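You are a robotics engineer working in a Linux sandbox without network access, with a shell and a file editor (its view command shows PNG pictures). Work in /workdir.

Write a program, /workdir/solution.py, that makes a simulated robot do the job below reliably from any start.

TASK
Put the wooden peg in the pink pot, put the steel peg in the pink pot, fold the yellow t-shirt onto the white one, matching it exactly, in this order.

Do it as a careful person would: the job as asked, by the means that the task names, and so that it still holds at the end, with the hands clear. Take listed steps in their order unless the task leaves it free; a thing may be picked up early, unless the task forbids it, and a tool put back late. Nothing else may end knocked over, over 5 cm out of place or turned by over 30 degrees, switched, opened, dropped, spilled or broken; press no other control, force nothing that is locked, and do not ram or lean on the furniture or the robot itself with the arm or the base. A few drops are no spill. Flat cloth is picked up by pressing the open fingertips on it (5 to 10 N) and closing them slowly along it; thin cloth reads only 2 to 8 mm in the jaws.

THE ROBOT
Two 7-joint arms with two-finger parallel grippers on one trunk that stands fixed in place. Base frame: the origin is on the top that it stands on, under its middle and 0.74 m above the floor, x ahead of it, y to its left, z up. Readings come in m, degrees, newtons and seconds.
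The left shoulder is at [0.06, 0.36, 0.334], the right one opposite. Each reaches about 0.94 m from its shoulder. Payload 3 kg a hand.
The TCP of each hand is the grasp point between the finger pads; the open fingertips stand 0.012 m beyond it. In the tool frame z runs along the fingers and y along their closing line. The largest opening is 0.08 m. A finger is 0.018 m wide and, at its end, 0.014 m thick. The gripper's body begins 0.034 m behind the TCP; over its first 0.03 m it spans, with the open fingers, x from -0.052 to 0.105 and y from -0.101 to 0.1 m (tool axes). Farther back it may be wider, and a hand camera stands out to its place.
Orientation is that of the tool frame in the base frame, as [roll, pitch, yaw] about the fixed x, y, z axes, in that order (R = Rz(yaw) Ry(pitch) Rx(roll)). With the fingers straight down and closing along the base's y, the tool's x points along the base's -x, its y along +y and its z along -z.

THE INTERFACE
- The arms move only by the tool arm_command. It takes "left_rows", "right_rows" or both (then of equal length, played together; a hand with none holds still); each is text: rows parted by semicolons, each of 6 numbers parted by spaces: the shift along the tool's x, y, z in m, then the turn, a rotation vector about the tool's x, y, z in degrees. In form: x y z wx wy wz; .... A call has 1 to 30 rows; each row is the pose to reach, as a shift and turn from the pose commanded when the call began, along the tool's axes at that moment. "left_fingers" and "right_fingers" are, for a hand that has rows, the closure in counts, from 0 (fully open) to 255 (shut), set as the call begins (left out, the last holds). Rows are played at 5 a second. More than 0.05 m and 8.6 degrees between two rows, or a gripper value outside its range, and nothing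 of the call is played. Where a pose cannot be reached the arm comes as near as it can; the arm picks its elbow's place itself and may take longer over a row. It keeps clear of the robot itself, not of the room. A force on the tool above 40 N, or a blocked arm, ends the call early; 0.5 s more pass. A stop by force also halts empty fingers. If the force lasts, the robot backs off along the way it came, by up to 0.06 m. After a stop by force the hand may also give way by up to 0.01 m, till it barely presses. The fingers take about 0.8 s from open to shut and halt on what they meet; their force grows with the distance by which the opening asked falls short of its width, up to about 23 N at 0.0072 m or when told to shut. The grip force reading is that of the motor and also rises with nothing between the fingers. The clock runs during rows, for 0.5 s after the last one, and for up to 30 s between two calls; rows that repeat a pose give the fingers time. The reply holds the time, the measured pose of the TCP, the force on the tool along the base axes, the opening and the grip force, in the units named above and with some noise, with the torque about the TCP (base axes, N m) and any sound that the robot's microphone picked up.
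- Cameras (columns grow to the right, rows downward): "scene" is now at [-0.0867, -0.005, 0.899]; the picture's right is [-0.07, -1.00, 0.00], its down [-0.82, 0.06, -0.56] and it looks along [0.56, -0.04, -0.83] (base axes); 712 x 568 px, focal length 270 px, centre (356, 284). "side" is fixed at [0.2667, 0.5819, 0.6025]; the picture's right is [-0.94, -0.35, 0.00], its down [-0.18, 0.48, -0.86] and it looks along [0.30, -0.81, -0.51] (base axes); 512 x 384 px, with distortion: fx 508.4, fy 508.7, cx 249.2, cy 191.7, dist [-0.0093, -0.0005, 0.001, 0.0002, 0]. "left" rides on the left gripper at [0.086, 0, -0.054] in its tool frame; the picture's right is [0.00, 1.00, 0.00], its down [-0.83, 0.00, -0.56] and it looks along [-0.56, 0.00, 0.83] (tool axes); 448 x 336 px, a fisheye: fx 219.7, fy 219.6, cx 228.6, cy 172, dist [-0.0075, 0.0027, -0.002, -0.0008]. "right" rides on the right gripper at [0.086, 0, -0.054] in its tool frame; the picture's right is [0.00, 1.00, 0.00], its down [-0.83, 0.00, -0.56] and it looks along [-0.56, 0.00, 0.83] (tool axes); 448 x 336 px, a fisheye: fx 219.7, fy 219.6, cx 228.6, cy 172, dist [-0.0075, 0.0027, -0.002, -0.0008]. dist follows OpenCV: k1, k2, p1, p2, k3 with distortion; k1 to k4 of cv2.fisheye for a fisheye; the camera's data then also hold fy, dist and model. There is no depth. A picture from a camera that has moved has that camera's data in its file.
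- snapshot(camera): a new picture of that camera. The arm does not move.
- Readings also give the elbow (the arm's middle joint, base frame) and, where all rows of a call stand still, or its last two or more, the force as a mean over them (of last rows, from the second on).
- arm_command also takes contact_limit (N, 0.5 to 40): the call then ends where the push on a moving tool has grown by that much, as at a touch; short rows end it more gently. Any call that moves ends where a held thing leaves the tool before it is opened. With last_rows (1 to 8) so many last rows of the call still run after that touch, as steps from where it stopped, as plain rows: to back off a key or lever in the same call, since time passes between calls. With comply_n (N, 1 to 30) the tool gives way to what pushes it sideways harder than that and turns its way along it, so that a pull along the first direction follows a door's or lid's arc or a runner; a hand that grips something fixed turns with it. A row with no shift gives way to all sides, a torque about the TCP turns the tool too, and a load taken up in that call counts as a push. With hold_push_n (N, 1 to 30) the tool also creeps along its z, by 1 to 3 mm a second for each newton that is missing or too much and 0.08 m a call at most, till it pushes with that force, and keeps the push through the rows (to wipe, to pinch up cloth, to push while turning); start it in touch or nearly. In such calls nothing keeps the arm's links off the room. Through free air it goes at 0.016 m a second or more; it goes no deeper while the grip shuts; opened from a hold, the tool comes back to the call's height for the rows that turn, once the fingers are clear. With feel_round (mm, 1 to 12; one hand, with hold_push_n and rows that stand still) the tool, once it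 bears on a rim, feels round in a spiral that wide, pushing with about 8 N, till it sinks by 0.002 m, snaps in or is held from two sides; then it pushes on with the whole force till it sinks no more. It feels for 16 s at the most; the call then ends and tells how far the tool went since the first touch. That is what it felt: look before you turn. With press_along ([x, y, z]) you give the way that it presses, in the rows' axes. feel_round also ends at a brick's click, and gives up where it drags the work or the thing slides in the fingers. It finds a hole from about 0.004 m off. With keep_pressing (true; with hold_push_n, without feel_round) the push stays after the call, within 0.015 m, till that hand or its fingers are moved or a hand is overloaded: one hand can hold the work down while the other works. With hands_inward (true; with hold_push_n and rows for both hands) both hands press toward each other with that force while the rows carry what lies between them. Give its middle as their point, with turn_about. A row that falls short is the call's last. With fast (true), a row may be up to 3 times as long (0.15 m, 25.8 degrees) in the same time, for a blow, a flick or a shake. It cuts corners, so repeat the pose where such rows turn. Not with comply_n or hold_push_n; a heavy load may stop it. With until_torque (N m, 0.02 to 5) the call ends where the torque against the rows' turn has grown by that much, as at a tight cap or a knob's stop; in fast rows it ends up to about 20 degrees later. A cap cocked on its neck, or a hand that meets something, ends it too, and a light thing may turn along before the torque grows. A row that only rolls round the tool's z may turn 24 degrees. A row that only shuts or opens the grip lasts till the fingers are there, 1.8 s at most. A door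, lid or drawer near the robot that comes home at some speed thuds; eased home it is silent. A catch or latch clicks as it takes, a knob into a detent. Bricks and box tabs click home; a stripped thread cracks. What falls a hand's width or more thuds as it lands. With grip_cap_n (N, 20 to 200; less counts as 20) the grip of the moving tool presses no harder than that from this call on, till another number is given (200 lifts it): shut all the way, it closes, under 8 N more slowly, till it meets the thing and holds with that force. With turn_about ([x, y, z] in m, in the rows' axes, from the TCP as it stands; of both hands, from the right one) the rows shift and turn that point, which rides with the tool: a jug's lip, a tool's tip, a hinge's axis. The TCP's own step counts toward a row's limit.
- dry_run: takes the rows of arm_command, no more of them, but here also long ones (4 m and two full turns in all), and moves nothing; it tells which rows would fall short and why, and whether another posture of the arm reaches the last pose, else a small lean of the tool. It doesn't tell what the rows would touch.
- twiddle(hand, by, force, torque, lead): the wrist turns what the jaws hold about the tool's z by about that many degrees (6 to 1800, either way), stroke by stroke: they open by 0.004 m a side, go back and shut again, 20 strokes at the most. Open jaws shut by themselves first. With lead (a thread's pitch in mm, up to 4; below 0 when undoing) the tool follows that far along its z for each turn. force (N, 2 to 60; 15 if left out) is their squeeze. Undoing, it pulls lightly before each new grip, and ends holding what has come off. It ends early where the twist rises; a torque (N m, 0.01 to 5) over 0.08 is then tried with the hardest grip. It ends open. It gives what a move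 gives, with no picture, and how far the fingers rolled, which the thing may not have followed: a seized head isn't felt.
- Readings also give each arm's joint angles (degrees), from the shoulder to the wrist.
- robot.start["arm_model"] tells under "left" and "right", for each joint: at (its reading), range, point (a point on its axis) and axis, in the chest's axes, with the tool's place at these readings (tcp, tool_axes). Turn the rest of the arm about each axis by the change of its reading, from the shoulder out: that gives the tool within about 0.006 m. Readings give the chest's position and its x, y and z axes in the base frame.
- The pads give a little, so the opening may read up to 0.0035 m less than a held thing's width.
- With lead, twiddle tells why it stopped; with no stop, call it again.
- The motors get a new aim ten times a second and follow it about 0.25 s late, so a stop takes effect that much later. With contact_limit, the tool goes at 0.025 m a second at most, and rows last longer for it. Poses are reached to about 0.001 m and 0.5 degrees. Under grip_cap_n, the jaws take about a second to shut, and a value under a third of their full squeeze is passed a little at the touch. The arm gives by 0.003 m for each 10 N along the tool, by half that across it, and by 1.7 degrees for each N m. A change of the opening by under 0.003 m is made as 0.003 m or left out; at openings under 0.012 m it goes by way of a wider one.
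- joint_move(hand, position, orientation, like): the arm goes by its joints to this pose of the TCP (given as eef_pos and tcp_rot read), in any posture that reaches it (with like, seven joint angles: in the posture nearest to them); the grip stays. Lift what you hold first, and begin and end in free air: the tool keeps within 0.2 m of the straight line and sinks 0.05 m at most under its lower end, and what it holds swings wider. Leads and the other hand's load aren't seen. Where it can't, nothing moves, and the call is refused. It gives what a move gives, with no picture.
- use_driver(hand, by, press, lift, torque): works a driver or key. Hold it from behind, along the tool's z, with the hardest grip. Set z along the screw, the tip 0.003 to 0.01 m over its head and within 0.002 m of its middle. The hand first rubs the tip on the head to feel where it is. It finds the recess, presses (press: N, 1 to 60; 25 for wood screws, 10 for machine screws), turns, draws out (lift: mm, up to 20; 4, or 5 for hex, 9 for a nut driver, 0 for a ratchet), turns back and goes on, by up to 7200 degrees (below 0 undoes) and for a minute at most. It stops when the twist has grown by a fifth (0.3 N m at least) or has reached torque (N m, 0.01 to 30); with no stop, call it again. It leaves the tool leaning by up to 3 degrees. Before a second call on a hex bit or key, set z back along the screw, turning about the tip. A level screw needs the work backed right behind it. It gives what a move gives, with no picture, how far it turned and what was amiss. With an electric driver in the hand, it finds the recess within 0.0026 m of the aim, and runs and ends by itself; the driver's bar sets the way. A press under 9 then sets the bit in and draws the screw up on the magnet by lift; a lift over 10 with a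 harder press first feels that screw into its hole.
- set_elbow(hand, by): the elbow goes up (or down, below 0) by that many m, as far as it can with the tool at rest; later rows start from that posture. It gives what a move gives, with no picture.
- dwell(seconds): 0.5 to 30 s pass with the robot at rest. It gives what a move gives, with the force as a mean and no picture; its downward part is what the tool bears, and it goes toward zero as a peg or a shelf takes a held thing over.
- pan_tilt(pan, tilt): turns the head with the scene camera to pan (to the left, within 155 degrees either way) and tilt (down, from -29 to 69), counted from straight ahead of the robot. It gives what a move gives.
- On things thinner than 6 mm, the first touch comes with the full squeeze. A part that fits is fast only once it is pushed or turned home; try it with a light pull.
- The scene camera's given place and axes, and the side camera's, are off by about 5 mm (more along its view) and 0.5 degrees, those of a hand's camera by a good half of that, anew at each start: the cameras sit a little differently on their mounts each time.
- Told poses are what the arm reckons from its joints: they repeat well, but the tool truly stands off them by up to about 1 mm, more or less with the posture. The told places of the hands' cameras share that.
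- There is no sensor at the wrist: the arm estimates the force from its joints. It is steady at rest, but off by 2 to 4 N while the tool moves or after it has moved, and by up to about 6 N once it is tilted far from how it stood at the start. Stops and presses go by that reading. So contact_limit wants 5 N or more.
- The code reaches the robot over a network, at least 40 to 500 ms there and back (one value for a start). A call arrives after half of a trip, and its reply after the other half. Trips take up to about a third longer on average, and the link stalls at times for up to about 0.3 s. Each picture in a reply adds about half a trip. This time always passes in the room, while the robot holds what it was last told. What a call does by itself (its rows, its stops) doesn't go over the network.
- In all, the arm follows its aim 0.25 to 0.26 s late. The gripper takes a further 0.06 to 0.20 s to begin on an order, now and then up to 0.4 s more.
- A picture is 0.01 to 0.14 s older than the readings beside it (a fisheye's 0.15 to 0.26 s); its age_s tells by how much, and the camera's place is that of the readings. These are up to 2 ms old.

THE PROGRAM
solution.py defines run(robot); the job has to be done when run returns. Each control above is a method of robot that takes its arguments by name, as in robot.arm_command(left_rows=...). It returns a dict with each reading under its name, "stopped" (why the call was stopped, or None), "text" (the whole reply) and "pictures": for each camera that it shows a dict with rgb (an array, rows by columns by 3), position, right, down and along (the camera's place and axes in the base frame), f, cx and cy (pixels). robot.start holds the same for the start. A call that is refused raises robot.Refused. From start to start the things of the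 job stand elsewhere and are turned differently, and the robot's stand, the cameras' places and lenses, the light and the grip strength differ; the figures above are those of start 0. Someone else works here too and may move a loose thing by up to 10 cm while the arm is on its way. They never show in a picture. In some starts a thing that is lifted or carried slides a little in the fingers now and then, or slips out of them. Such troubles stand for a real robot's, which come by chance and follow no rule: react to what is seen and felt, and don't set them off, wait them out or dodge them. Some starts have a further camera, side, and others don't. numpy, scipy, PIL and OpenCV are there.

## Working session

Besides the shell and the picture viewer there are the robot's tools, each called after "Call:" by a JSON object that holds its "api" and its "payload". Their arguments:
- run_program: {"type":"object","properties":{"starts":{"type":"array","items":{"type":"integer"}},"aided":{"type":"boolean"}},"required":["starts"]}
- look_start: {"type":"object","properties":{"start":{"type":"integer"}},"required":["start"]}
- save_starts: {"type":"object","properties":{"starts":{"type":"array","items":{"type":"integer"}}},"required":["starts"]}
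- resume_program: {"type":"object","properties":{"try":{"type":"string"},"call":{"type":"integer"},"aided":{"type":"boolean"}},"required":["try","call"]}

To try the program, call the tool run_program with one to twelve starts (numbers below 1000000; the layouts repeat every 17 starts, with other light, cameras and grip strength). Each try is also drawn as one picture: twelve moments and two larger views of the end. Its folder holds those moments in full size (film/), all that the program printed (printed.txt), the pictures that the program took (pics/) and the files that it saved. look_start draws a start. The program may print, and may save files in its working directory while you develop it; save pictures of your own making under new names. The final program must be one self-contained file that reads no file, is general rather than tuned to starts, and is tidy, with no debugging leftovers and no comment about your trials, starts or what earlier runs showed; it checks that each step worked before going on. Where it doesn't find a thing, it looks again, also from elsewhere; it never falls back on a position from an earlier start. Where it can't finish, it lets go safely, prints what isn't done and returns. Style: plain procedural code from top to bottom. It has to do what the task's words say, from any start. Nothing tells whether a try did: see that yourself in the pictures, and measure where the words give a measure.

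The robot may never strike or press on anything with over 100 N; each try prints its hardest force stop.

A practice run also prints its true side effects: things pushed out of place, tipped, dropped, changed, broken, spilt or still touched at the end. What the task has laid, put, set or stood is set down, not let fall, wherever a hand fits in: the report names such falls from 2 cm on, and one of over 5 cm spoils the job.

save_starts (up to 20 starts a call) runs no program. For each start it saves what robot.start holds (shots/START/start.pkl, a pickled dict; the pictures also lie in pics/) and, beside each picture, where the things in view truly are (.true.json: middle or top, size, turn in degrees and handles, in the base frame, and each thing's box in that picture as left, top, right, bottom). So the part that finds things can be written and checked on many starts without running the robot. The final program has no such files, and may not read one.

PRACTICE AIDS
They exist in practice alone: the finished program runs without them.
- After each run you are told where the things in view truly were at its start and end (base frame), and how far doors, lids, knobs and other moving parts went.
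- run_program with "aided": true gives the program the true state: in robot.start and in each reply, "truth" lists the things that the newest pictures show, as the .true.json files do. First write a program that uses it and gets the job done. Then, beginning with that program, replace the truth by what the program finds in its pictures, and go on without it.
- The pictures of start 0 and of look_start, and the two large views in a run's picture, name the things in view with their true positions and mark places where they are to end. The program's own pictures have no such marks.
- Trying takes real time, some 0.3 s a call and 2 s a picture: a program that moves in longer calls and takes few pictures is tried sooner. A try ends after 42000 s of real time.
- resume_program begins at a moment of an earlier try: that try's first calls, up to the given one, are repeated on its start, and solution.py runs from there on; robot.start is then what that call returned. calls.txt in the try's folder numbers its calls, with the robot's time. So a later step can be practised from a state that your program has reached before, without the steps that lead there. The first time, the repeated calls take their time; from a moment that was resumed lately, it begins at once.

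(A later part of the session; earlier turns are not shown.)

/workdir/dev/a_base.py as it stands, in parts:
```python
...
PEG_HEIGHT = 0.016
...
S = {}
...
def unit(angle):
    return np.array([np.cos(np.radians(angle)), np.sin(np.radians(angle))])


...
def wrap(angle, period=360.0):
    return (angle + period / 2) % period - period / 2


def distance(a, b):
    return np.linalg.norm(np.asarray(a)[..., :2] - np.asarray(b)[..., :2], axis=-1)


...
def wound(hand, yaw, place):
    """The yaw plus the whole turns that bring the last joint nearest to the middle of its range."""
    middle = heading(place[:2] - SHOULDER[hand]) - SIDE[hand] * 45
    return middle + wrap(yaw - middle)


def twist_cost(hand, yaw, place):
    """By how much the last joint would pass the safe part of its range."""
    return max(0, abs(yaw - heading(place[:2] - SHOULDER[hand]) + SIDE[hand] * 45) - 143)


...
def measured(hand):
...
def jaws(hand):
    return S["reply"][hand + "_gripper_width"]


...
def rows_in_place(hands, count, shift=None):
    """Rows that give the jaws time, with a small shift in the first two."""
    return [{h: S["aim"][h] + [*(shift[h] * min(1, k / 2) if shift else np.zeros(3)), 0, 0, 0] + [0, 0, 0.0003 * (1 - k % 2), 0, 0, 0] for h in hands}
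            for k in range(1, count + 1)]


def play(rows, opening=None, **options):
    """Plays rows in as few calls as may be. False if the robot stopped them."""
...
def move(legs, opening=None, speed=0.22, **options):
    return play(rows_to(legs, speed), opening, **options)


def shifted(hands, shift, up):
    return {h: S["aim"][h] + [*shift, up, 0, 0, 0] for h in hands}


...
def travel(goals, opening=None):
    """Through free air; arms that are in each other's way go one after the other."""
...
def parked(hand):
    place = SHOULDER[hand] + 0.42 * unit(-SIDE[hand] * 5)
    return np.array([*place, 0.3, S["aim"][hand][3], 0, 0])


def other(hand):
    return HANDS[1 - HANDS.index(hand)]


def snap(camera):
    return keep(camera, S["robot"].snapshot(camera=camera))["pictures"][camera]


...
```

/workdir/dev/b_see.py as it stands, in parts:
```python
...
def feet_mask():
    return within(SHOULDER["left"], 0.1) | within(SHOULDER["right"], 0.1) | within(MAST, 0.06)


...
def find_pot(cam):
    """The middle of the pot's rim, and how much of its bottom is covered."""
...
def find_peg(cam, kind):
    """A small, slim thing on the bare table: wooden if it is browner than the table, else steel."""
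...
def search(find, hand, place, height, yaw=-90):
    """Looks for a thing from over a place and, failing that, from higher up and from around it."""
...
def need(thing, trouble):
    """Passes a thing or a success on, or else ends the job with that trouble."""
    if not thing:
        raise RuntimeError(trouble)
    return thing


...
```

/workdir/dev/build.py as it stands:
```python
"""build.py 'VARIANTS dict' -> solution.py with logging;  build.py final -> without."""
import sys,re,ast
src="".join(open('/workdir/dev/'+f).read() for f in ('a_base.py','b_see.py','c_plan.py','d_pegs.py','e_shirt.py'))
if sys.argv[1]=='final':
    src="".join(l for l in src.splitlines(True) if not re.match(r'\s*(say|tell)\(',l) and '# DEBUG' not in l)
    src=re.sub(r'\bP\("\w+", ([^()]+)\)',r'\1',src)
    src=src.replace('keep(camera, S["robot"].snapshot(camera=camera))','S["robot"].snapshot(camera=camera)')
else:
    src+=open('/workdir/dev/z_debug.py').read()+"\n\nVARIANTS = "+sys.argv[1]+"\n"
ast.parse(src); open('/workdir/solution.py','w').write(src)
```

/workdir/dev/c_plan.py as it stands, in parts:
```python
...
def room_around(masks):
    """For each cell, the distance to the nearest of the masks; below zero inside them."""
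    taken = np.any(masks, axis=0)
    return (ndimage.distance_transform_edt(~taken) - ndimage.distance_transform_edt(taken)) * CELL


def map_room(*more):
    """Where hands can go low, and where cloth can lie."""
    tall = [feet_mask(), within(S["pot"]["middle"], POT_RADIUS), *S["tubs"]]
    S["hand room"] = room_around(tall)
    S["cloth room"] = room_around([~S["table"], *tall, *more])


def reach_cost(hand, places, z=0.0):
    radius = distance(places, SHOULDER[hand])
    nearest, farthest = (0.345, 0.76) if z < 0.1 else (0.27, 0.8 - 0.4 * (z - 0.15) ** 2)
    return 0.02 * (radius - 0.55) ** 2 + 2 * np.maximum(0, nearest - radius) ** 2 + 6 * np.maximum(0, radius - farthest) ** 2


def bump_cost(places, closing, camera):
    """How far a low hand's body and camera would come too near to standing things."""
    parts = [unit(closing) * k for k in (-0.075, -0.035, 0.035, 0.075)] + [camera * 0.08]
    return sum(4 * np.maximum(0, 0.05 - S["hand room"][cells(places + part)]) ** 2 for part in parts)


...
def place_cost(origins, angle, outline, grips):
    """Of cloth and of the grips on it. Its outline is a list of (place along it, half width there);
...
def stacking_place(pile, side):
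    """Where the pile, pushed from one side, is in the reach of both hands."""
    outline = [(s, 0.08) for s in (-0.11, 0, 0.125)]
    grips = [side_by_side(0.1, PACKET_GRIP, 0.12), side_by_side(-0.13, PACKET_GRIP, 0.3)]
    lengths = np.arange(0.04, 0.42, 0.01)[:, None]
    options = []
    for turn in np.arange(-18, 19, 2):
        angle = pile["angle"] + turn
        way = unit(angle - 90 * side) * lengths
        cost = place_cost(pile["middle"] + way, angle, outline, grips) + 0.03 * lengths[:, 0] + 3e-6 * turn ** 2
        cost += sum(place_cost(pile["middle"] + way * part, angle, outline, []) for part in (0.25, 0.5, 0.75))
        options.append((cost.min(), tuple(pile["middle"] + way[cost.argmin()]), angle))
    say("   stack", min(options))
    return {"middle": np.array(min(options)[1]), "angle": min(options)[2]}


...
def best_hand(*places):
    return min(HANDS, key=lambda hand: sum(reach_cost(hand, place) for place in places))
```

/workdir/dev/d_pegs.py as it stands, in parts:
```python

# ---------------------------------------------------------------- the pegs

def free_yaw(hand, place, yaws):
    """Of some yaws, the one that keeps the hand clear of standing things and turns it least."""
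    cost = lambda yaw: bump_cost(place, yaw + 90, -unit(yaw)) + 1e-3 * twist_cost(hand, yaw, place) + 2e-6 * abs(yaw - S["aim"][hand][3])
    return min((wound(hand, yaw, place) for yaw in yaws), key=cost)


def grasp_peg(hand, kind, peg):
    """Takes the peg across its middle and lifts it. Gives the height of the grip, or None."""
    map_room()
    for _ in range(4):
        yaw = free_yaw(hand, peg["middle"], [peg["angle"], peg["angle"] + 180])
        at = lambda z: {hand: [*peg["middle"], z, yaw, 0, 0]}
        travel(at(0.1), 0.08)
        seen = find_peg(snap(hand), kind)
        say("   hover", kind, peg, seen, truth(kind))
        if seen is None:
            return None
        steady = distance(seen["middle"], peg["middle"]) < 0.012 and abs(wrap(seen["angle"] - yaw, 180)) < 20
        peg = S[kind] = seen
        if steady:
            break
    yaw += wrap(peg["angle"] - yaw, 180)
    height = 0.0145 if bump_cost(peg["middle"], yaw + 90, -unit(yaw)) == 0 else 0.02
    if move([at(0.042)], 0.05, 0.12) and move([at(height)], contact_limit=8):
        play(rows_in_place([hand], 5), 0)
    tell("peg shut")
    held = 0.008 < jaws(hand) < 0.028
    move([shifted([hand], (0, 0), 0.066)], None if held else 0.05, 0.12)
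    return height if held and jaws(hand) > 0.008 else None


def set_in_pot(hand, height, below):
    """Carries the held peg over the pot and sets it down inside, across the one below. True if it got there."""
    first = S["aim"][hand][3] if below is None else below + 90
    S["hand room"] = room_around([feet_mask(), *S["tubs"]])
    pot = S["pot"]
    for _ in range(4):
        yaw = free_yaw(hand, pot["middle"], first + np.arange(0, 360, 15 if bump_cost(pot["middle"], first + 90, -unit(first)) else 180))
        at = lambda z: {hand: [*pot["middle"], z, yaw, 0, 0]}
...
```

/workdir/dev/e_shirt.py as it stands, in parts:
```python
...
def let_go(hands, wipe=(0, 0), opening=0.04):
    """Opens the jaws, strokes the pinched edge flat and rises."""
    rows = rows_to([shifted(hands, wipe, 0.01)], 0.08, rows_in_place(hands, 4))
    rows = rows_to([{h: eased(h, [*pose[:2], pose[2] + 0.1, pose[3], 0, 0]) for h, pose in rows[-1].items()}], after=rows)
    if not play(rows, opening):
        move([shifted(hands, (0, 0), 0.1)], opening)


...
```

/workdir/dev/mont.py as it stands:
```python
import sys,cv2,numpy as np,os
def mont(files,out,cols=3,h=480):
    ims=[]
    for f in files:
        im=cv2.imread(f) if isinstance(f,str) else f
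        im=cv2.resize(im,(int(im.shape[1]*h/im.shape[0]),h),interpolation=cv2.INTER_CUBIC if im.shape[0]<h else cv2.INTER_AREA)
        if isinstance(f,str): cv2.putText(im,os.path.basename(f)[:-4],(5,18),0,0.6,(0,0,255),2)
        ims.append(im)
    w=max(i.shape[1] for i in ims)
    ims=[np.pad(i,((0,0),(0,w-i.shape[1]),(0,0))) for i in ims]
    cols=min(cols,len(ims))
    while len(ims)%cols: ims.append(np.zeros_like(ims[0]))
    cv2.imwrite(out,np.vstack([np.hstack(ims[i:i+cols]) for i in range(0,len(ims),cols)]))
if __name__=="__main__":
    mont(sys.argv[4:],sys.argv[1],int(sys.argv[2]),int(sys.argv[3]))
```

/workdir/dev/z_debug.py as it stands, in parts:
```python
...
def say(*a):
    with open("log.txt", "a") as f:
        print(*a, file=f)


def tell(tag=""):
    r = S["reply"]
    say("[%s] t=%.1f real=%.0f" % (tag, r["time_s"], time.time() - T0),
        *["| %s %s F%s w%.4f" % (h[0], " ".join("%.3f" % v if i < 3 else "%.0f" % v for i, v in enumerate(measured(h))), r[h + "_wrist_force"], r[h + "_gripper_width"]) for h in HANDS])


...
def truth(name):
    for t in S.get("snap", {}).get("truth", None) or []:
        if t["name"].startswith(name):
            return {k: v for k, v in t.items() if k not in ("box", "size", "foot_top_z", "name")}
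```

View /workdir/v/m.png

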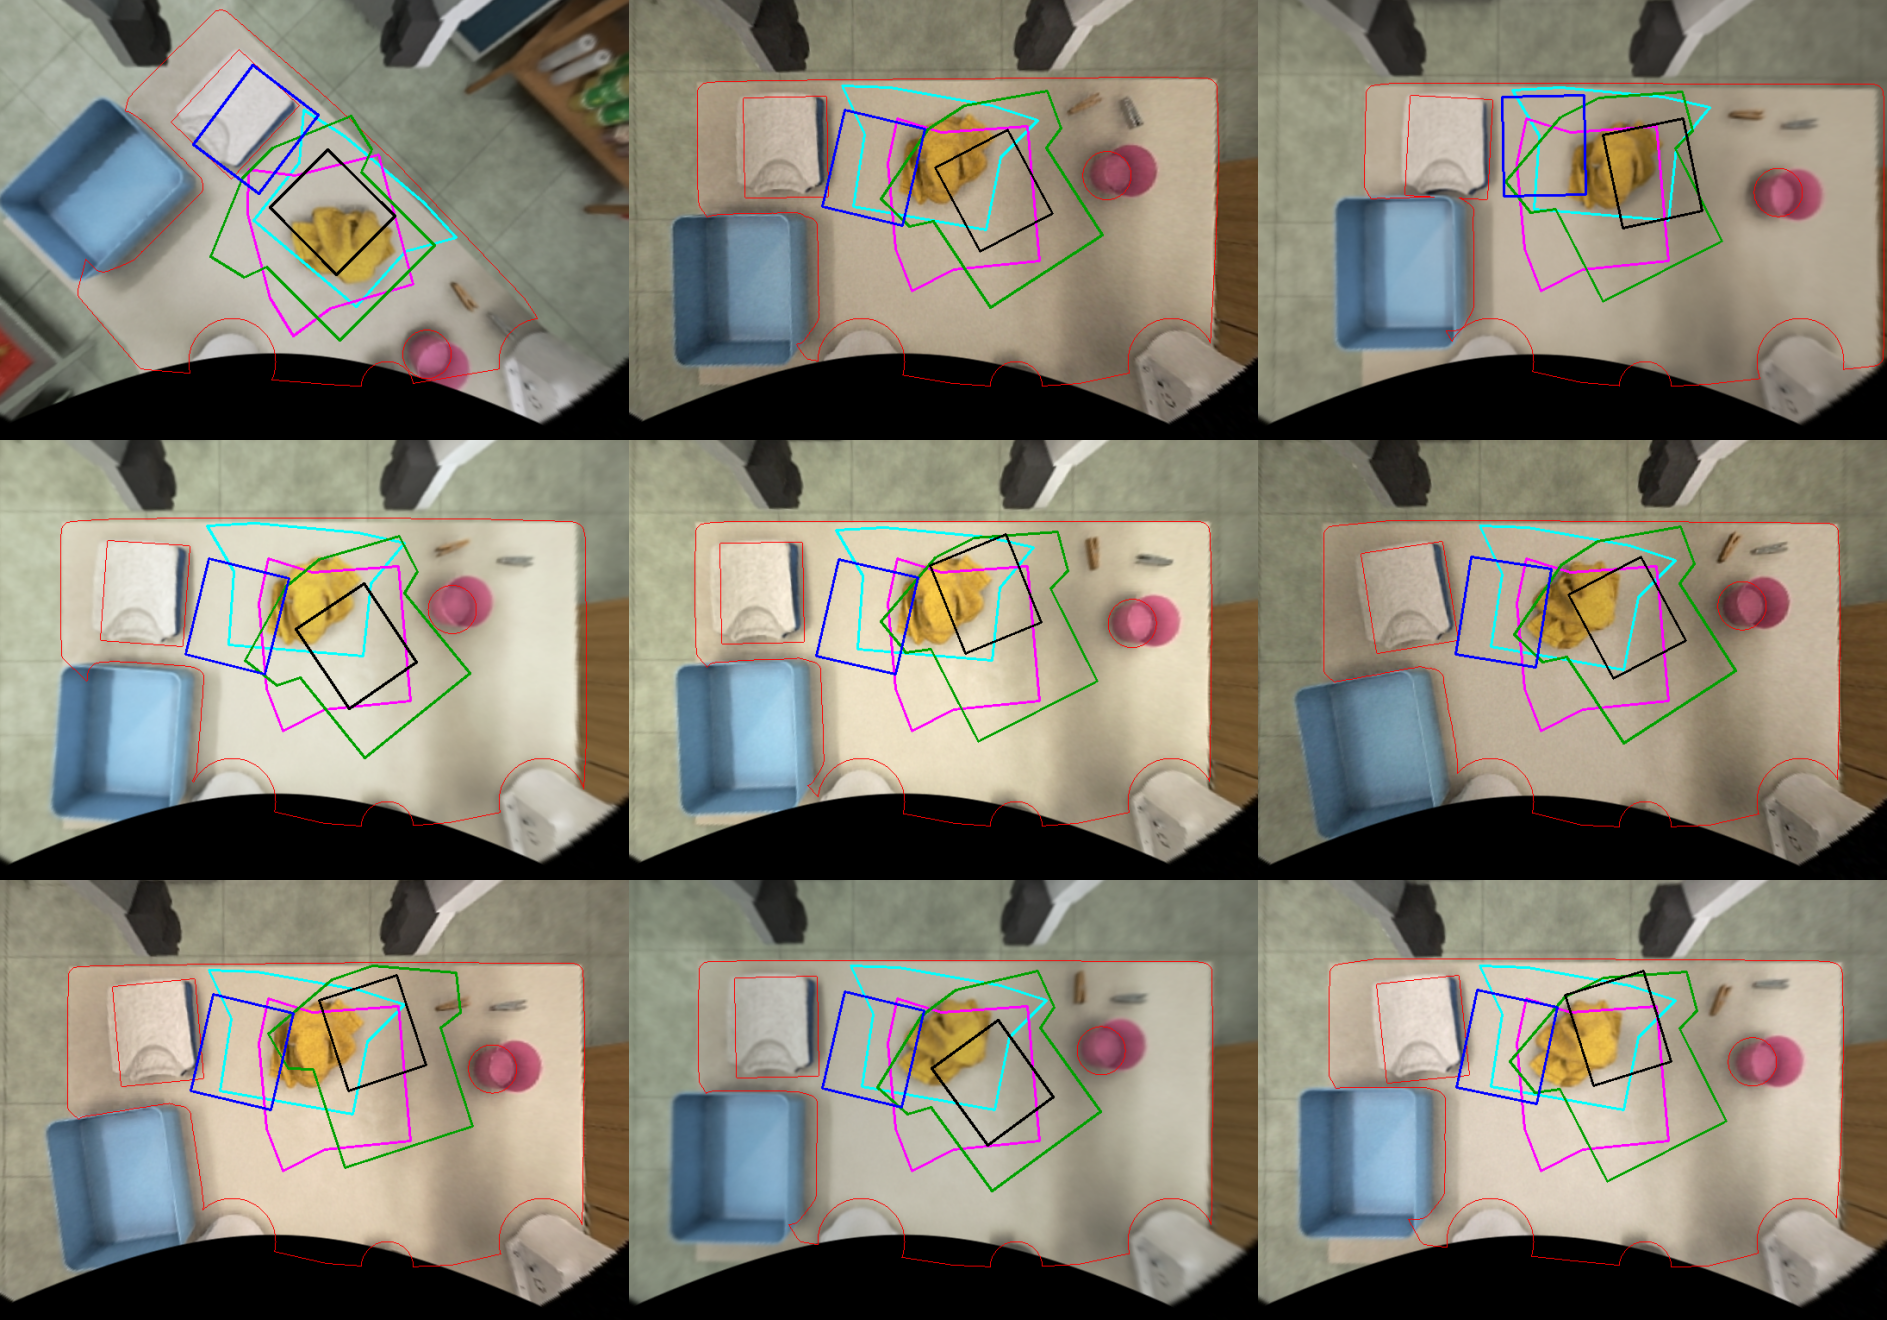

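```bash
cd /workdir && python3 - <<'EOF'
p='dev/c_plan.py'; s=open(p).read()
s=s.replace('(0.27, 0.8 - 0.4 * (z - 0.15) ** 2)','(0.27, 0.785 - 0.25 * (z - 0.15) ** 2)')
s=s.replace('0.03 * lengths[:, 0] + 3e-6 * turn ** 2','0.02 * lengths[:, 0] + 2e-5 * turn ** 2')
open(p,'w').write(s)
open('dev/d_pegs.py','w').write('''

# ---------------------------------------------------------------- the pegs

def has_peg(hand):
    return 0.008 < jaws(hand) < 0.026


def free_yaw(hand, place, yaws):
    """Of some yaws, the one that keeps the hand clear of standing things and turns it least."""
    cost = lambda yaw: bump_cost(place, yaw + 90, -unit(yaw)) + 1e-3 * twist_cost(hand, yaw, place) + 2e-6 * abs(yaw - S["aim"][hand][3])
    return min((wound(hand, yaw, place) for yaw in yaws), key=cost)


def grasp_peg(hand, kind, peg):
    """Takes the peg across its middle and lifts it. Gives the pose of the grip, or None."""
    map_room()
    for _ in range(4):
        yaw = free_yaw(hand, peg["middle"], [peg["angle"], peg["angle"] + 180])
        travel({hand: [*peg["middle"], 0.1, yaw, 0, 0]}, 0.08)
        before, peg = peg, find_peg(snap(hand), kind)
        say("   hover", kind, before, peg, truth(kind))
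        if peg is None:
            return None
        if distance(peg["middle"], before["middle"]) < 0.012 and abs(wrap(peg["angle"] - yaw, 180)) < 20:
            break
    yaw += wrap(peg["angle"] - yaw, 180)
    height = 0.0145 if bump_cost(peg["middle"], yaw + 90, -unit(yaw)) == 0 else 0.02
    at = lambda z: {hand: np.array([*peg["middle"], z, yaw, 0, 0])}
    if move([at(0.042)], 0.05, 0.12) and move([at(height)], contact_limit=8):
        play(rows_in_place([hand], 5), 0)
    tell("peg shut")
    move([shifted([hand], (0, 0), 0.066)], None if has_peg(hand) else 0.05, 0.12)
    return at(height)[hand] if has_peg(hand) else None


def set_in_pot(hand, height, below):
    """Carries the held peg over the pot and sets it down inside, across the one below. True if it got there."""
    first = S["aim"][hand][3] if below is None else below + 90
    S["hand room"] = room_around([feet_mask(), *S["tubs"]])
    for _ in range(4):
        pot = S["pot"]
        yaw = free_yaw(hand, pot["middle"], first + np.arange(0, 360, 15 if bump_cost(pot["middle"], first + 90, -unit(first)) else 180))
        at = lambda z: {hand: [*S["pot"]["middle"], z, yaw, 0, 0]}
        move([at(height + 0.066)], speed=0.15)
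        seen = find_pot(snap(hand))
        say("   over", pot, seen, truth("pink"), truth("wooden"), truth("steel"))
        if seen is None and has_peg(hand):
            move([at(0.24)])
            seen = find_pot(snap(hand))
        if seen is None or not has_peg(hand):
            return False
        S["pot"] = seen
        if distance(seen["middle"], pot["middle"]) < 0.012:
            break
    move([at(height + 0.06)], speed=0.1)
    move([at(height + 0.005 + (0 if below is None else PEG_HEIGHT - 0.002))], contact_limit=6)
    tell("peg down")
    inside = has_peg(hand) and measured(hand)[2] < height + 0.032
    if inside:
        play(rows_in_place([hand], 4), 0.032)
    move([at(height + 0.08)], speed=0.12)
    return inside


def lay_back(hand, grip):
    """Sets a peg that did not go in down where it was taken, to take it anew."""
    move([{hand: grip + [0, 0, 0.066, 0, 0, 0]}, {hand: grip + [0, 0, 0.02, 0, 0, 0]}], speed=0.12)
    move([{hand: grip}], contact_limit=6)
    let_go([hand])


def put_peg(kind, cams, below):
    """Puts a peg in the pot and sees it lie there. Gives the heading along which it lies."""
    find = lambda cam: find_peg(cam, kind)
    peg = next((peg for peg in map(find, cams) if peg), None)
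    place = (peg or S["pot"])["middle"]
    hand = best_hand(place, S["pot"]["middle"])
    travel({other(hand): parked(other(hand))})
    for _ in range(6):
        peg = need(peg or search(find, hand, place, 0.3, wrap(S["aim"][hand][3])), "the %s peg was not found" % kind)
        place, grip, peg = peg["middle"], grasp_peg(hand, kind, peg), None
        if grip is None:
            continue
        inside = set_in_pot(hand, grip[2], below)
        if has_peg(hand):
            lay_back(hand, grip)
        yaw = S["aim"][hand][3]
        S["pot"] = need(search(find_pot, hand, S["pot"]["middle"], 0.3, wrap(yaw)), "the pot was not found")
        say("   in pot?", kind, inside, S["pot"], S["covered"], truth(kind))
        if S["pot"]["covered"] > S["covered"] + 0.0003 or inside and S["pot"]["covered"] > 0.0003:
            S["covered"] = S["pot"]["covered"]
            return yaw
    raise RuntimeError("the %s peg could not be put in the pot" % kind)
''')
EOF
python3 dev/build.py '{"all":{"pegs_only":True}}' && python3 dev/t8.py runs/010_start10{0,1,2,3,4,6,7,9} runs/010_start110 2>&1 | grep -A1 stack | cut -c1-150
```

```text
   stack (np.float64(0.003996586632228178), (np.float64(0.5729884664879635), np.float64(0.2868626153511687)), np.float64(-43.0))
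   place [0.31 0.04] 45.0 cost 0.0016
--
   stack (np.float64(0.008206695895188978), (np.float64(0.5422131826620499), np.float64(0.24584189499158493)), np.float64(-3.0))
   place [ 0.32 -0.08] 28.0 cost 0.0018
--
   stack (np.float64(0.008768630744395966), (np.float64(0.5624648171070068), np.float64(0.14546361678502018)), np.float64(1.0))
   place [ 0.21 -0.03] 27.0 cost 0.0045
--
   stack (np.float64(0.00805878395941802), (np.float64(0.5141306697481001), np.float64(0.28379851869806816)), np.float64(-6.0))
   place [ 0.31 -0.06] 39.0 cost 0.0015
--
   stack (np.float64(0.009113404196492082), (np.float64(0.5274253975821288), np.float64(0.2602533264545)), np.float64(-3.0))
   place [ 0.42 -0.02] 12.0 cost 0.0014
--
   stack (np.float64(0.00923039416235384), (np.float64(0.5652977837931282), np.float64(0.19776496241419111)), np.float64(5.0))
   place [ 0.29 -0.1 ] 38.0 cost 0.0022
--
   stack (np.float64(0.00844757417304731), (np.float64(0.5503987414235326), np.float64(0.22160876466425933)), np.float64(1.0))
   place [ 0.38 -0.02] 3.0 cost 0.0014
--
   stack (np.float64(0.008617238475280238), (np.float64(0.5418258710078444), np.float64(0.24655934682679614)), np.float64(-3.0))
   place [ 0.33 -0.08] 28.0 cost 0.0017
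--
   stack (np.float64(0.008405176936247424), (np.float64(0.5636549509832796), np.float64(0.20674818130521466)), np.float64(2.0))
   place [ 0.35 -0.07] 12.0 cost 0.0025
```

```bash
cd /workdir && python3 - <<'EOF'
p='dev/c_plan.py'; s=open(p).read()
s=s.replace('''        way = unit(angle - 90 * side) * lengths
        cost = place_cost(pile["middle"] + way, angle, outline, grips) + 0.02 * lengths[:, 0] + 2e-5 * turn ** 2
        cost += sum(place_cost(pile["middle"] + way * part, angle, outline, []) for part in (0.25, 0.5, 0.75))
        options.append((cost.min(), tuple(pile["middle"] + way[cost.argmin()]), angle))
''','''        lane = pile["middle"] + unit(angle - 90 * side) * lengths[:, None]
        cost = place_cost(lane, angle, outline, grips) + 0.1 * np.cumsum(place_cost(lane, angle, outline, [])) + 0.02 * lengths + 2e-5 * turn ** 2
        options.append((cost.min(), tuple(lane[cost.argmin()]), angle))
''').replace('np.arange(0.04, 0.42, 0.01)[:, None]','np.arange(0.05, 0.42, 0.01)')
open(p,'w').write(s)
EOF
python3 dev/build.py '{"all":{"pegs_only":True}}' && python3 dev/t8.py runs/010_start10{0,1,2,3,6} 2>&1 | grep -A1 stack | cut -c1-150
```

```text
   stack (np.float64(0.003996586632228178), (np.float64(0.5729884664879635), np.float64(0.2868626153511687)), np.float64(-43.0))
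   place [0.31 0.04] 45.0 cost 0.0016
--
   stack (np.float64(0.008206695895188978), (np.float64(0.5422131826620499), np.float64(0.24584189499158493)), np.float64(-3.0))
   place [ 0.32 -0.08] 28.0 cost 0.0018
--
   stack (np.float64(0.007574642100432688), (np.float64(0.5455406607380012), np.float64(0.23571790463749523)), np.float64(-3.0))
   place [ 0.37 -0.06] 17.0 cost 0.0020
--
   stack (np.float64(0.00805878395941802), (np.float64(0.5141306697481001), np.float64(0.28379851869806816)), np.float64(-6.0))
   place [ 0.31 -0.06] 39.0 cost 0.0015
--
   stack (np.float64(0.00923039416235384), (np.float64(0.5652977837931282), np.float64(0.19776496241419111)), np.float64(5.0))
   place [ 0.29 -0.1 ] 38.0 cost 0.0022
```

Call:
{"api": "run_program", "payload": {"starts": [112,113,114,115,116,117,118,119,120,121,122,123], "aided": true}}

```text
start 112: the program crashed; ended at 2 s after 2 calls; force stops 0; side effects: none; picture: runs/011_start112/film.png
truly, at the start (base frame, m): wooden peg middle [0.623, -0.132, 0.008], turned -18.0 degrees; pink pot middle [0.494, -0.175, 0.025], turned 61.0 degrees; steel peg middle [0.628, -0.288, 0.008], turned 55.0 degrees; yellow t-shirt middle [0.517, 0.161, 0.032], its own corners (two of the hem, then the upper outer ends) [[0.596, 0.165, 0.001], [0.524, 0.157, 0.001], [0.468, 0.259, 0.001], [0.572, 0.084, 0.001]], the middle of its top edge [0.433, 0.183, 0.005], 20% lying open
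truly, at the end (base frame, m): wooden peg middle [0.623, -0.132, 0.008], turned -18.0 degrees; pink pot middle [0.494, -0.175, 0.025], turned 61.0 degrees; steel peg middle [0.628, -0.288, 0.008], turned 55.0 degrees; yellow t-shirt middle [0.517, 0.161, 0.032], its own corners (two of the hem, then the upper outer ends) [[0.596, 0.165, 0.001], [0.524, 0.157, 0.001], [0.468, 0.259, 0.001], [0.572, 0.084, 0.001]], the middle of its top edge [0.433, 0.183, 0.005], 20% lying open
Traceback (most recent call last):
  File "solution.py", line 1019, in run
    cams = survey()
  File "solution.py", line 447, in survey
    cams = [snap(h) for h in HANDS]
            ~~~~^^^
  File "solution.py", line 233, in snap
    return keep(camera, S["robot"].snapshot(camera=camera))["pictures"][camera]
           ~~~~^^^^^^^^^^^^^^^^^^^^^^^^^^^^^^^^^^^^^^^^^^^^
  File "solution.py", line 1074, in keep
    pickle.dump(dict(cam=reply["pictures"][camera], truth=reply.get("truth"), tag=camera, aim=dict(S["aim"]), t=reply["time_s"]), open("shot%03d_%s.pkl" % (S["n"], camera), "wb"))
                                                                                                                ~~~~~^^^^^^^^^^
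KeyError: 'time_s'

start 113: the program crashed; ended at 2 s after 2 calls; force stops 0; side effects: none; picture: runs/011_start113/film.png
truly, at the start (base frame, m): wooden peg middle [0.649, -0.147, 0.008], turned -18.0 degrees; pink pot middle [0.518, -0.185, 0.025], turned 100.0 degrees; steel peg middle [0.617, -0.302, 0.008], turned -3.0 degrees; yellow t-shirt middle [0.517, 0.161, 0.032], its own corners (two of the hem, then the upper outer ends) [[0.596, 0.165, 0.001], [0.524, 0.157, 0.001], [0.468, 0.259, 0.001], [0.572, 0.084, 0.001]], the middle of its top edge [0.433, 0.183, 0.005], 20% lying open
truly, at the end (base frame, m): wooden peg middle [0.649, -0.147, 0.008], turned -18.0 degrees; pink pot middle [0.518, -0.185, 0.025], turned 100.0 degrees; steel peg middle [0.617, -0.302, 0.008], turned -3.0 degrees; yellow t-shirt middle [0.517, 0.161, 0.032], its own corners (two of the hem, then the upper outer ends) [[0.596, 0.165, 0.001], [0.524, 0.157, 0.001], [0.468, 0.259, 0.001], [0.572, 0.084, 0.001]], the middle of its top edge [0.433, 0.183, 0.005], 20% lying open
Traceback (most recent call last):
  File "solution.py", line 1019, in run
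    cams = survey()
  File "solution.py", line 447, in survey
    cams = [snap(h) for h in HANDS]
            ~~~~^^^
  File "solution.py", line 233, in snap
    return keep(camera, S["robot"].snapshot(camera=camera))["pictures"][camera]
           ~~~~^^^^^^^^^^^^^^^^^^^^^^^^^^^^^^^^^^^^^^^^^^^^
  File "solution.py", line 1074, in keep
    pickle.dump(dict(cam=reply["pictures"][camera], truth=reply.get("truth"), tag=camera, aim=dict(S["aim"]), t=reply["time_s"]), open("shot%03d_%s.pkl" % (S["n"], camera), "wb"))
                                                                                                                ~~~~~^^^^^^^^^^
KeyError: 'time_s'

start 114: the program crashed; ended at 2 s after 2 calls; force stops 0; side effects: none; picture: runs/011_start114/film.png
truly, at the start (base frame, m): wooden peg middle [0.608, -0.166, 0.008], turned 148.0 degrees; pink pot middle [0.485, -0.224, 0.025], turned 111.0 degrees; steel peg middle [0.617, -0.29, 0.008], turned 46.0 degrees; yellow t-shirt middle [0.523, 0.179, 0.032], its own corners (two of the hem, then the upper outer ends) [[0.444, 0.175, 0.001], [0.516, 0.183, 0.001], [0.572, 0.081, 0.001], [0.468, 0.256, 0.001]], the middle of its top edge [0.607, 0.157, 0.005], 20% lying open; folded white t-shirt middle [0.549, 0.545, 0.031], turned 91.0 degrees; folded blue t-shirt middle [0.55, 0.542, 0.01], turned 89.0 degrees
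truly, at the end (base frame, m): wooden peg middle [0.608, -0.166, 0.008], turned 148.0 degrees; pink pot middle [0.485, -0.224, 0.025], turned 111.0 degrees; steel peg middle [0.617, -0.29, 0.008], turned 46.0 degrees; yellow t-shirt middle [0.523, 0.179, 0.032], its own corners (two of the hem, then the upper outer ends) [[0.444, 0.175, 0.001], [0.516, 0.183, 0.001], [0.572, 0.081, 0.001], [0.468, 0.256, 0.001]], the middle of its top edge [0.607, 0.157, 0.005], 20% lying open
Traceback (most recent call last):
  File "solution.py", line 1019, in run
    cams = survey()
  File "solution.py", line 447, in survey
    cams = [snap(h) for h in HANDS]
            ~~~~^^^
  File "solution.py", line 233, in snap
    return keep(camera, S["robot"].snapshot(camera=camera))["pictures"][camera]
           ~~~~^^^^^^^^^^^^^^^^^^^^^^^^^^^^^^^^^^^^^^^^^^^^
  File "solution.py", line 1074, in keep
    pickle.dump(dict(cam=reply["pictures"][camera], truth=reply.get("truth"), tag=camera, aim=dict(S["aim"]), t=reply["time_s"]), open("shot%03d_%s.pkl" % (S["n"], camera), "wb"))
                                                                                                                ~~~~~^^^^^^^^^^
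KeyError: 'time_s'

start 115: the program crashed; ended at 2 s after 2 calls; force stops 0; side effects: none; picture: runs/011_start115/film.png
truly, at the start (base frame, m): wooden peg middle [0.607, -0.152, 0.008], turned 179.0 degrees; pink pot middle [0.476, -0.206, 0.025], turned 101.0 degrees; steel peg middle [0.65, -0.306, 0.008], turned 108.0 degrees; yellow t-shirt middle [0.523, 0.179, 0.032], its own corners (two of the hem, then the upper outer ends) [[0.444, 0.175, 0.001], [0.516, 0.183, 0.001], [0.572, 0.081, 0.001], [0.468, 0.256, 0.001]], the middle of its top edge [0.607, 0.157, 0.005], 20% lying open
truly, at the end (base frame, m): wooden peg middle [0.607, -0.152, 0.008], turned 179.0 degrees; pink pot middle [0.476, -0.206, 0.025], turned 101.0 degrees; steel peg middle [0.65, -0.306, 0.008], turned 108.0 degrees; yellow t-shirt middle [0.523, 0.179, 0.032], its own corners (two of the hem, then the upper outer ends) [[0.444, 0.175, 0.001], [0.516, 0.183, 0.001], [0.572, 0.081, 0.001], [0.468, 0.256, 0.001]], the middle of its top edge [0.607, 0.157, 0.005], 20% lying open
Traceback (most recent call last):
  File "solution.py", line 1019, in run
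    cams = survey()
  File "solution.py", line 447, in survey
    cams = [snap(h) for h in HANDS]
            ~~~~^^^
  File "solution.py", line 233, in snap
    return keep(camera, S["robot"].snapshot(camera=camera))["pictures"][camera]
           ~~~~^^^^^^^^^^^^^^^^^^^^^^^^^^^^^^^^^^^^^^^^^^^^
  File "solution.py", line 1074, in keep
    pickle.dump(dict(cam=reply["pictures"][camera], truth=reply.get("truth"), tag=camera, aim=dict(S["aim"]), t=reply["time_s"]), open("shot%03d_%s.pkl" % (S["n"], camera), "wb"))
                                                                                                                ~~~~~^^^^^^^^^^
KeyError: 'time_s'

start 116: the program crashed; ended at 2 s after 2 calls; force stops 0; side effects: none; picture: runs/011_start116/film.png
truly, at the start (base frame, m): wooden peg middle [0.645, -0.158, 0.008], turned -138.0 degrees; pink pot middle [0.521, -0.227, 0.025], turned -119.0 degrees; steel peg middle [0.647, -0.284, 0.008], turned 120.0 degrees; yellow t-shirt middle [0.517, 0.161, 0.032], its own corners (two of the hem, then the upper outer ends) [[0.596, 0.165, 0.001], [0.524, 0.157, 0.001], [0.468, 0.259, 0.001], [0.572, 0.084, 0.001]], the middle of its top edge [0.433, 0.183, 0.005], 20% lying open
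truly, at the end (base frame, m): wooden peg middle [0.645, -0.158, 0.008], turned -138.0 degrees; pink pot middle [0.521, -0.227, 0.025], turned -119.0 degrees; steel peg middle [0.647, -0.284, 0.008], turned 120.0 degrees; yellow t-shirt middle [0.517, 0.161, 0.032], its own corners (two of the hem, then the upper outer ends) [[0.596, 0.165, 0.001], [0.524, 0.157, 0.001], [0.468, 0.259, 0.001], [0.572, 0.084, 0.001]], the middle of its top edge [0.433, 0.183, 0.005], 20% lying open
Traceback (most recent call last):
  File "solution.py", line 1019, in run
    cams = survey()
  File "solution.py", line 447, in survey
    cams = [snap(h) for h in HANDS]
            ~~~~^^^
  File "solution.py", line 233, in snap
    return keep(camera, S["robot"].snapshot(camera=camera))["pictures"][camera]
           ~~~~^^^^^^^^^^^^^^^^^^^^^^^^^^^^^^^^^^^^^^^^^^^^
  File "solution.py", line 1074, in keep
    pickle.dump(dict(cam=reply["pictures"][camera], truth=reply.get("truth"), tag=camera, aim=dict(S["aim"]), t=reply["time_s"]), open("shot%03d_%s.pkl" % (S["n"], camera), "wb"))
                                                                                                                ~~~~~^^^^^^^^^^
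KeyError: 'time_s'

start 117: the program crashed; ended at 3 s after 2 calls; force stops 0; side effects: none; picture: runs/011_start117/film.png
truly, at the start (base frame, m): wooden peg middle [0.219, -0.171, 0.008], turned 38.0 degrees; pink pot middle [0.083, -0.096, 0.025], turned 38.0 degrees; steel peg middle [0.151, -0.259, 0.008], turned 45.0 degrees; yellow t-shirt middle [0.338, 0.102, 0.032], its own corners (two of the hem, then the upper outer ends) [[0.397, 0.049, 0.001], [0.34, 0.094, 0.001], [0.372, 0.206, 0.001], [0.322, 0.009, 0.001]], the middle of its top edge [0.294, 0.177, 0.005], 20% lying open; folded white t-shirt middle [0.636, 0.349, 0.031], turned 46.0 degrees; folded blue t-shirt middle [0.634, 0.346, 0.01], turned 44.0 degrees
truly, at the end (base frame, m): wooden peg middle [0.219, -0.171, 0.008], turned 38.0 degrees; pink pot middle [0.083, -0.096, 0.025], turned 38.0 degrees; steel peg middle [0.151, -0.259, 0.008], turned 45.0 degrees; yellow t-shirt middle [0.338, 0.102, 0.032], its own corners (two of the hem, then the upper outer ends) [[0.397, 0.049, 0.001], [0.34, 0.094, 0.001], [0.372, 0.206, 0.001], [0.322, 0.009, 0.001]], the middle of its top edge [0.294, 0.177, 0.005], 20% lying open
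Traceback (most recent call last):
  File "solution.py", line 1019, in run
    cams = survey()
  File "solution.py", line 447, in survey
    cams = [snap(h) for h in HANDS]
            ~~~~^^^
  File "solution.py", line 233, in snap
    return keep(camera, S["robot"].snapshot(camera=camera))["pictures"][camera]
           ~~~~^^^^^^^^^^^^^^^^^^^^^^^^^^^^^^^^^^^^^^^^^^^^
  File "solution.py", line 1074, in keep
    pickle.dump(dict(cam=reply["pictures"][camera], truth=reply.get("truth"), tag=camera, aim=dict(S["aim"]), t=reply["time_s"]), open("shot%03d_%s.pkl" % (S["n"], camera), "wb"))
                                                                                                                ~~~~~^^^^^^^^^^
KeyError: 'time_s'

start 118: the program crashed; ended at 2 s after 2 calls; force stops 0; side effects: none; picture: runs/011_start118/film.png
truly, at the start (base frame, m): wooden peg middle [0.647, -0.14, 0.008], turned 118.0 degrees; pink pot middle [0.492, -0.207, 0.025], turned 122.0 degrees; steel peg middle [0.629, -0.244, 0.008], turned 25.0 degrees; yellow t-shirt middle [0.523, 0.179, 0.032], its own corners (two of the hem, then the upper outer ends) [[0.444, 0.175, 0.001], [0.516, 0.183, 0.001], [0.572, 0.081, 0.001], [0.468, 0.256, 0.001]], the middle of its top edge [0.607, 0.157, 0.005], 20% lying open
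truly, at the end (base frame, m): wooden peg middle [0.647, -0.14, 0.008], turned 118.0 degrees; pink pot middle [0.492, -0.207, 0.025], turned 122.0 degrees; steel peg middle [0.629, -0.244, 0.008], turned 25.0 degrees; yellow t-shirt middle [0.523, 0.179, 0.032], its own corners (two of the hem, then the upper outer ends) [[0.444, 0.175, 0.001], [0.516, 0.183, 0.001], [0.572, 0.081, 0.001], [0.468, 0.256, 0.001]], the middle of its top edge [0.607, 0.157, 0.005], 20% lying open
Traceback (most recent call last):
  File "solution.py", line 1019, in run
    cams = survey()
  File "solution.py", line 447, in survey
    cams = [snap(h) for h in HANDS]
            ~~~~^^^
  File "solution.py", line 233, in snap
    return keep(camera, S["robot"].snapshot(camera=camera))["pictures"][camera]
           ~~~~^^^^^^^^^^^^^^^^^^^^^^^^^^^^^^^^^^^^^^^^^^^^
  File "solution.py", line 1074, in keep
    pickle.dump(dict(cam=reply["pictures"][camera], truth=reply.get("truth"), tag=camera, aim=dict(S["aim"]), t=reply["time_s"]), open("shot%03d_%s.pkl" % (S["n"], camera), "wb"))
                                                                                                                ~~~~~^^^^^^^^^^
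KeyError: 'time_s'

start 119: the program crashed; ended at 2 s after 2 calls; force stops 0; side effects: none; picture: runs/011_start119/film.png
truly, at the start (base frame, m): wooden peg middle [0.642, -0.232, 0.008], turned 88.0 degrees; pink pot middle [0.456, -0.303, 0.025], turned -18.0 degrees; steel peg middle [0.62, -0.354, 0.008], turned 94.0 degrees; yellow t-shirt middle [0.523, 0.079, 0.032], its own corners (two of the hem, then the upper outer ends) [[0.444, 0.075, 0.001], [0.516, 0.083, 0.001], [0.572, -0.019, 0.001], [0.468, 0.156, 0.001]], the middle of its top edge [0.607, 0.057, 0.005], 20% lying open; folded white t-shirt middle [0.566, 0.453, 0.031], turned 89.0 degrees; folded blue t-shirt middle [0.558, 0.45, 0.01], turned 90.0 degrees
truly, at the end (base frame, m): wooden peg middle [0.642, -0.232, 0.008], turned 88.0 degrees; pink pot middle [0.456, -0.303, 0.025], turned -18.0 degrees; steel peg middle [0.62, -0.354, 0.008], turned 94.0 degrees; yellow t-shirt middle [0.523, 0.079, 0.032], its own corners (two of the hem, then the upper outer ends) [[0.444, 0.075, 0.001], [0.516, 0.083, 0.001], [0.572, -0.019, 0.001], [0.468, 0.156, 0.001]], the middle of its top edge [0.607, 0.057, 0.005], 20% lying open
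Traceback (most recent call last):
  File "solution.py", line 1019, in run
    cams = survey()
  File "solution.py", line 447, in survey
    cams = [snap(h) for h in HANDS]
            ~~~~^^^
  File "solution.py", line 233, in snap
    return keep(camera, S["robot"].snapshot(camera=camera))["pictures"][camera]
           ~~~~^^^^^^^^^^^^^^^^^^^^^^^^^^^^^^^^^^^^^^^^^^^^
  File "solution.py", line 1074, in keep
    pickle.dump(dict(cam=reply["pictures"][camera], truth=reply.get("truth"), tag=camera, aim=dict(S["aim"]), t=reply["time_s"]), open("shot%03d_%s.pkl" % (S["n"], camera), "wb"))
                                                                                                                ~~~~~^^^^^^^^^^
KeyError: 'time_s'

start 120: the program crashed; ended at 2 s after 2 calls; force stops 0; side effects: none; picture: runs/011_start120/film.png
truly, at the start (base frame, m): wooden peg middle [0.646, -0.149, 0.008], turned -71.0 degrees; pink pot middle [0.513, -0.149, 0.025], turned -68.0 degrees; steel peg middle [0.614, -0.293, 0.008], turned 85.0 degrees; yellow t-shirt middle [0.523, 0.179, 0.032], its own corners (two of the hem, then the upper outer ends) [[0.444, 0.175, 0.001], [0.516, 0.183, 0.001], [0.572, 0.081, 0.001], [0.468, 0.256, 0.001]], the middle of its top edge [0.607, 0.157, 0.005], 20% lying open
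truly, at the end (base frame, m): wooden peg middle [0.646, -0.149, 0.008], turned -71.0 degrees; pink pot middle [0.513, -0.149, 0.025], turned -68.0 degrees; steel peg middle [0.614, -0.293, 0.008], turned 85.0 degrees; yellow t-shirt middle [0.523, 0.179, 0.032], its own corners (two of the hem, then the upper outer ends) [[0.444, 0.175, 0.001], [0.516, 0.183, 0.001], [0.572, 0.081, 0.001], [0.468, 0.256, 0.001]], the middle of its top edge [0.607, 0.157, 0.005], 20% lying open
Traceback (most recent call last):
  File "solution.py", line 1019, in run
    cams = survey()
  File "solution.py", line 447, in survey
    cams = [snap(h) for h in HANDS]
            ~~~~^^^
  File "solution.py", line 233, in snap
    return keep(camera, S["robot"].snapshot(camera=camera))["pictures"][camera]
           ~~~~^^^^^^^^^^^^^^^^^^^^^^^^^^^^^^^^^^^^^^^^^^^^
  File "solution.py", line 1074, in keep
    pickle.dump(dict(cam=reply["pictures"][camera], truth=reply.get("truth"), tag=camera, aim=dict(S["aim"]), t=reply["time_s"]), open("shot%03d_%s.pkl" % (S["n"], camera), "wb"))
                                                                                                                ~~~~~^^^^^^^^^^
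KeyError: 'time_s'

start 121: the program crashed; ended at 2 s after 2 calls; force stops 0; side effects: none; picture: runs/011_start121/film.png
truly, at the start (base frame, m): wooden peg middle [0.631, -0.171, 0.008], turned -175.0 degrees; pink pot middle [0.473, -0.267, 0.025], turned 109.0 degrees; steel peg middle [0.615, -0.311, 0.008], turned -99.0 degrees; yellow t-shirt middle [0.523, 0.179, 0.032], its own corners (two of the hem, then the upper outer ends) [[0.444, 0.175, 0.001], [0.516, 0.183, 0.001], [0.572, 0.081, 0.001], [0.468, 0.256, 0.001]], the middle of its top edge [0.607, 0.157, 0.005], 20% lying open
truly, at the end (base frame, m): wooden peg middle [0.631, -0.171, 0.008], turned -175.0 degrees; pink pot middle [0.473, -0.267, 0.025], turned 109.0 degrees; steel peg middle [0.615, -0.311, 0.008], turned -99.0 degrees; yellow t-shirt middle [0.523, 0.179, 0.032], its own corners (two of the hem, then the upper outer ends) [[0.444, 0.175, 0.001], [0.516, 0.183, 0.001], [0.572, 0.081, 0.001], [0.468, 0.256, 0.001]], the middle of its top edge [0.607, 0.157, 0.005], 20% lying open
Traceback (most recent call last):
  File "solution.py", line 1019, in run
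    cams = survey()
  File "solution.py", line 447, in survey
    cams = [snap(h) for h in HANDS]
            ~~~~^^^
  File "solution.py", line 233, in snap
    return keep(camera, S["robot"].snapshot(camera=camera))["pictures"][camera]
           ~~~~^^^^^^^^^^^^^^^^^^^^^^^^^^^^^^^^^^^^^^^^^^^^
  File "solution.py", line 1074, in keep
    pickle.dump(dict(cam=reply["pictures"][camera], truth=reply.get("truth"), tag=camera, aim=dict(S["aim"]), t=reply["time_s"]), open("shot%03d_%s.pkl" % (S["n"], camera), "wb"))
                                                                                                                ~~~~~^^^^^^^^^^
KeyError: 'time_s'

start 122: the program crashed; ended at 2 s after 2 calls; force stops 0; side effects: none; picture: runs/011_start122/film.png
truly, at the start (base frame, m): wooden peg middle [0.613, -0.123, 0.008], turned -54.0 degrees; pink pot middle [0.47, -0.215, 0.025], turned -54.0 degrees; steel peg middle [0.607, -0.271, 0.008], turned 59.0 degrees; yellow t-shirt middle [0.517, 0.161, 0.032], its own corners (two of the hem, then the upper outer ends) [[0.596, 0.165, 0.001], [0.524, 0.157, 0.001], [0.468, 0.259, 0.001], [0.572, 0.084, 0.001]], the middle of its top edge [0.433, 0.183, 0.005], 20% lying open; folded white t-shirt middle [0.54, 0.539, 0.031], turned 87.0 degrees
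truly, at the end (base frame, m): wooden peg middle [0.613, -0.123, 0.008], turned -54.0 degrees; pink pot middle [0.47, -0.215, 0.025], turned -54.0 degrees; steel peg middle [0.607, -0.271, 0.008], turned 59.0 degrees; yellow t-shirt middle [0.517, 0.161, 0.032], its own corners (two of the hem, then the upper outer ends) [[0.596, 0.165, 0.001], [0.524, 0.157, 0.001], [0.468, 0.259, 0.001], [0.572, 0.084, 0.001]], the middle of its top edge [0.433, 0.183, 0.005], 20% lying open
Traceback (most recent call last):
  File "solution.py", line 1019, in run
    cams = survey()
  File "solution.py", line 447, in survey
    cams = [snap(h) for h in HANDS]
            ~~~~^^^
  File "solution.py", line 233, in snap
    return keep(camera, S["robot"].snapshot(camera=camera))["pictures"][camera]
           ~~~~^^^^^^^^^^^^^^^^^^^^^^^^^^^^^^^^^^^^^^^^^^^^
  File "solution.py", line 1074, in keep
    pickle.dump(dict(cam=reply["pictures"][camera], truth=reply.get("truth"), tag=camera, aim=dict(S["aim"]), t=reply["time_s"]), open("shot%03d_%s.pkl" % (S["n"], camera), "wb"))
                                                                                                                ~~~~~^^^^^^^^^^
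KeyError: 'time_s'

start 123: the program crashed; ended at 4 s after 2 calls; force stops 0; side effects: none; picture: runs/011_start123/film.png
truly, at the start (base frame, m): wooden peg middle [0.647, -0.185, 0.008], turned 149.0 degrees; pink pot middle [0.515, -0.225, 0.025], turned 39.0 degrees; steel peg middle [0.645, -0.278, 0.008], turned 98.0 degrees; yellow t-shirt middle [0.517, 0.161, 0.032], its own corners (two of the hem, then the upper outer ends) [[0.596, 0.165, 0.001], [0.524, 0.157, 0.001], [0.468, 0.259, 0.001], [0.572, 0.084, 0.001]], the middle of its top edge [0.433, 0.183, 0.005], 20% lying open
truly, at the end (base frame, m): wooden peg middle [0.647, -0.185, 0.008], turned 149.0 degrees; pink pot middle [0.515, -0.225, 0.025], turned 39.0 degrees; steel peg middle [0.645, -0.278, 0.008], turned 98.0 degrees; yellow t-shirt middle [0.517, 0.161, 0.032], its own corners (two of the hem, then the upper outer ends) [[0.596, 0.165, 0.001], [0.524, 0.157, 0.001], [0.468, 0.259, 0.001], [0.572, 0.084, 0.001]], the middle of its top edge [0.433, 0.183, 0.005], 20% lying open
Traceback (most recent call last):
  File "solution.py", line 1019, in run
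    cams = survey()
  File "solution.py", line 447, in survey
    cams = [snap(h) for h in HANDS]
            ~~~~^^^
  File "solution.py", line 233, in snap
    return keep(camera, S["robot"].snapshot(camera=camera))["pictures"][camera]
           ~~~~^^^^^^^^^^^^^^^^^^^^^^^^^^^^^^^^^^^^^^^^^^^^
  File "solution.py", line 1074, in keep
    pickle.dump(dict(cam=reply["pictures"][camera], truth=reply.get("truth"), tag=camera, aim=dict(S["aim"]), t=reply["time_s"]), open("shot%03d_%s.pkl" % (S["n"], camera), "wb"))
                                                                                                                ~~~~~^^^^^^^^^^
KeyError: 'time_s'
```

```bash
cd /workdir && sed -i 's/t=reply\["time_s"\]/t=S["reply"]["time_s"]/' dev/z_debug.py && python3 dev/build.py '{"all":{"pegs_only":True}}'
```

```text
(no output)
```

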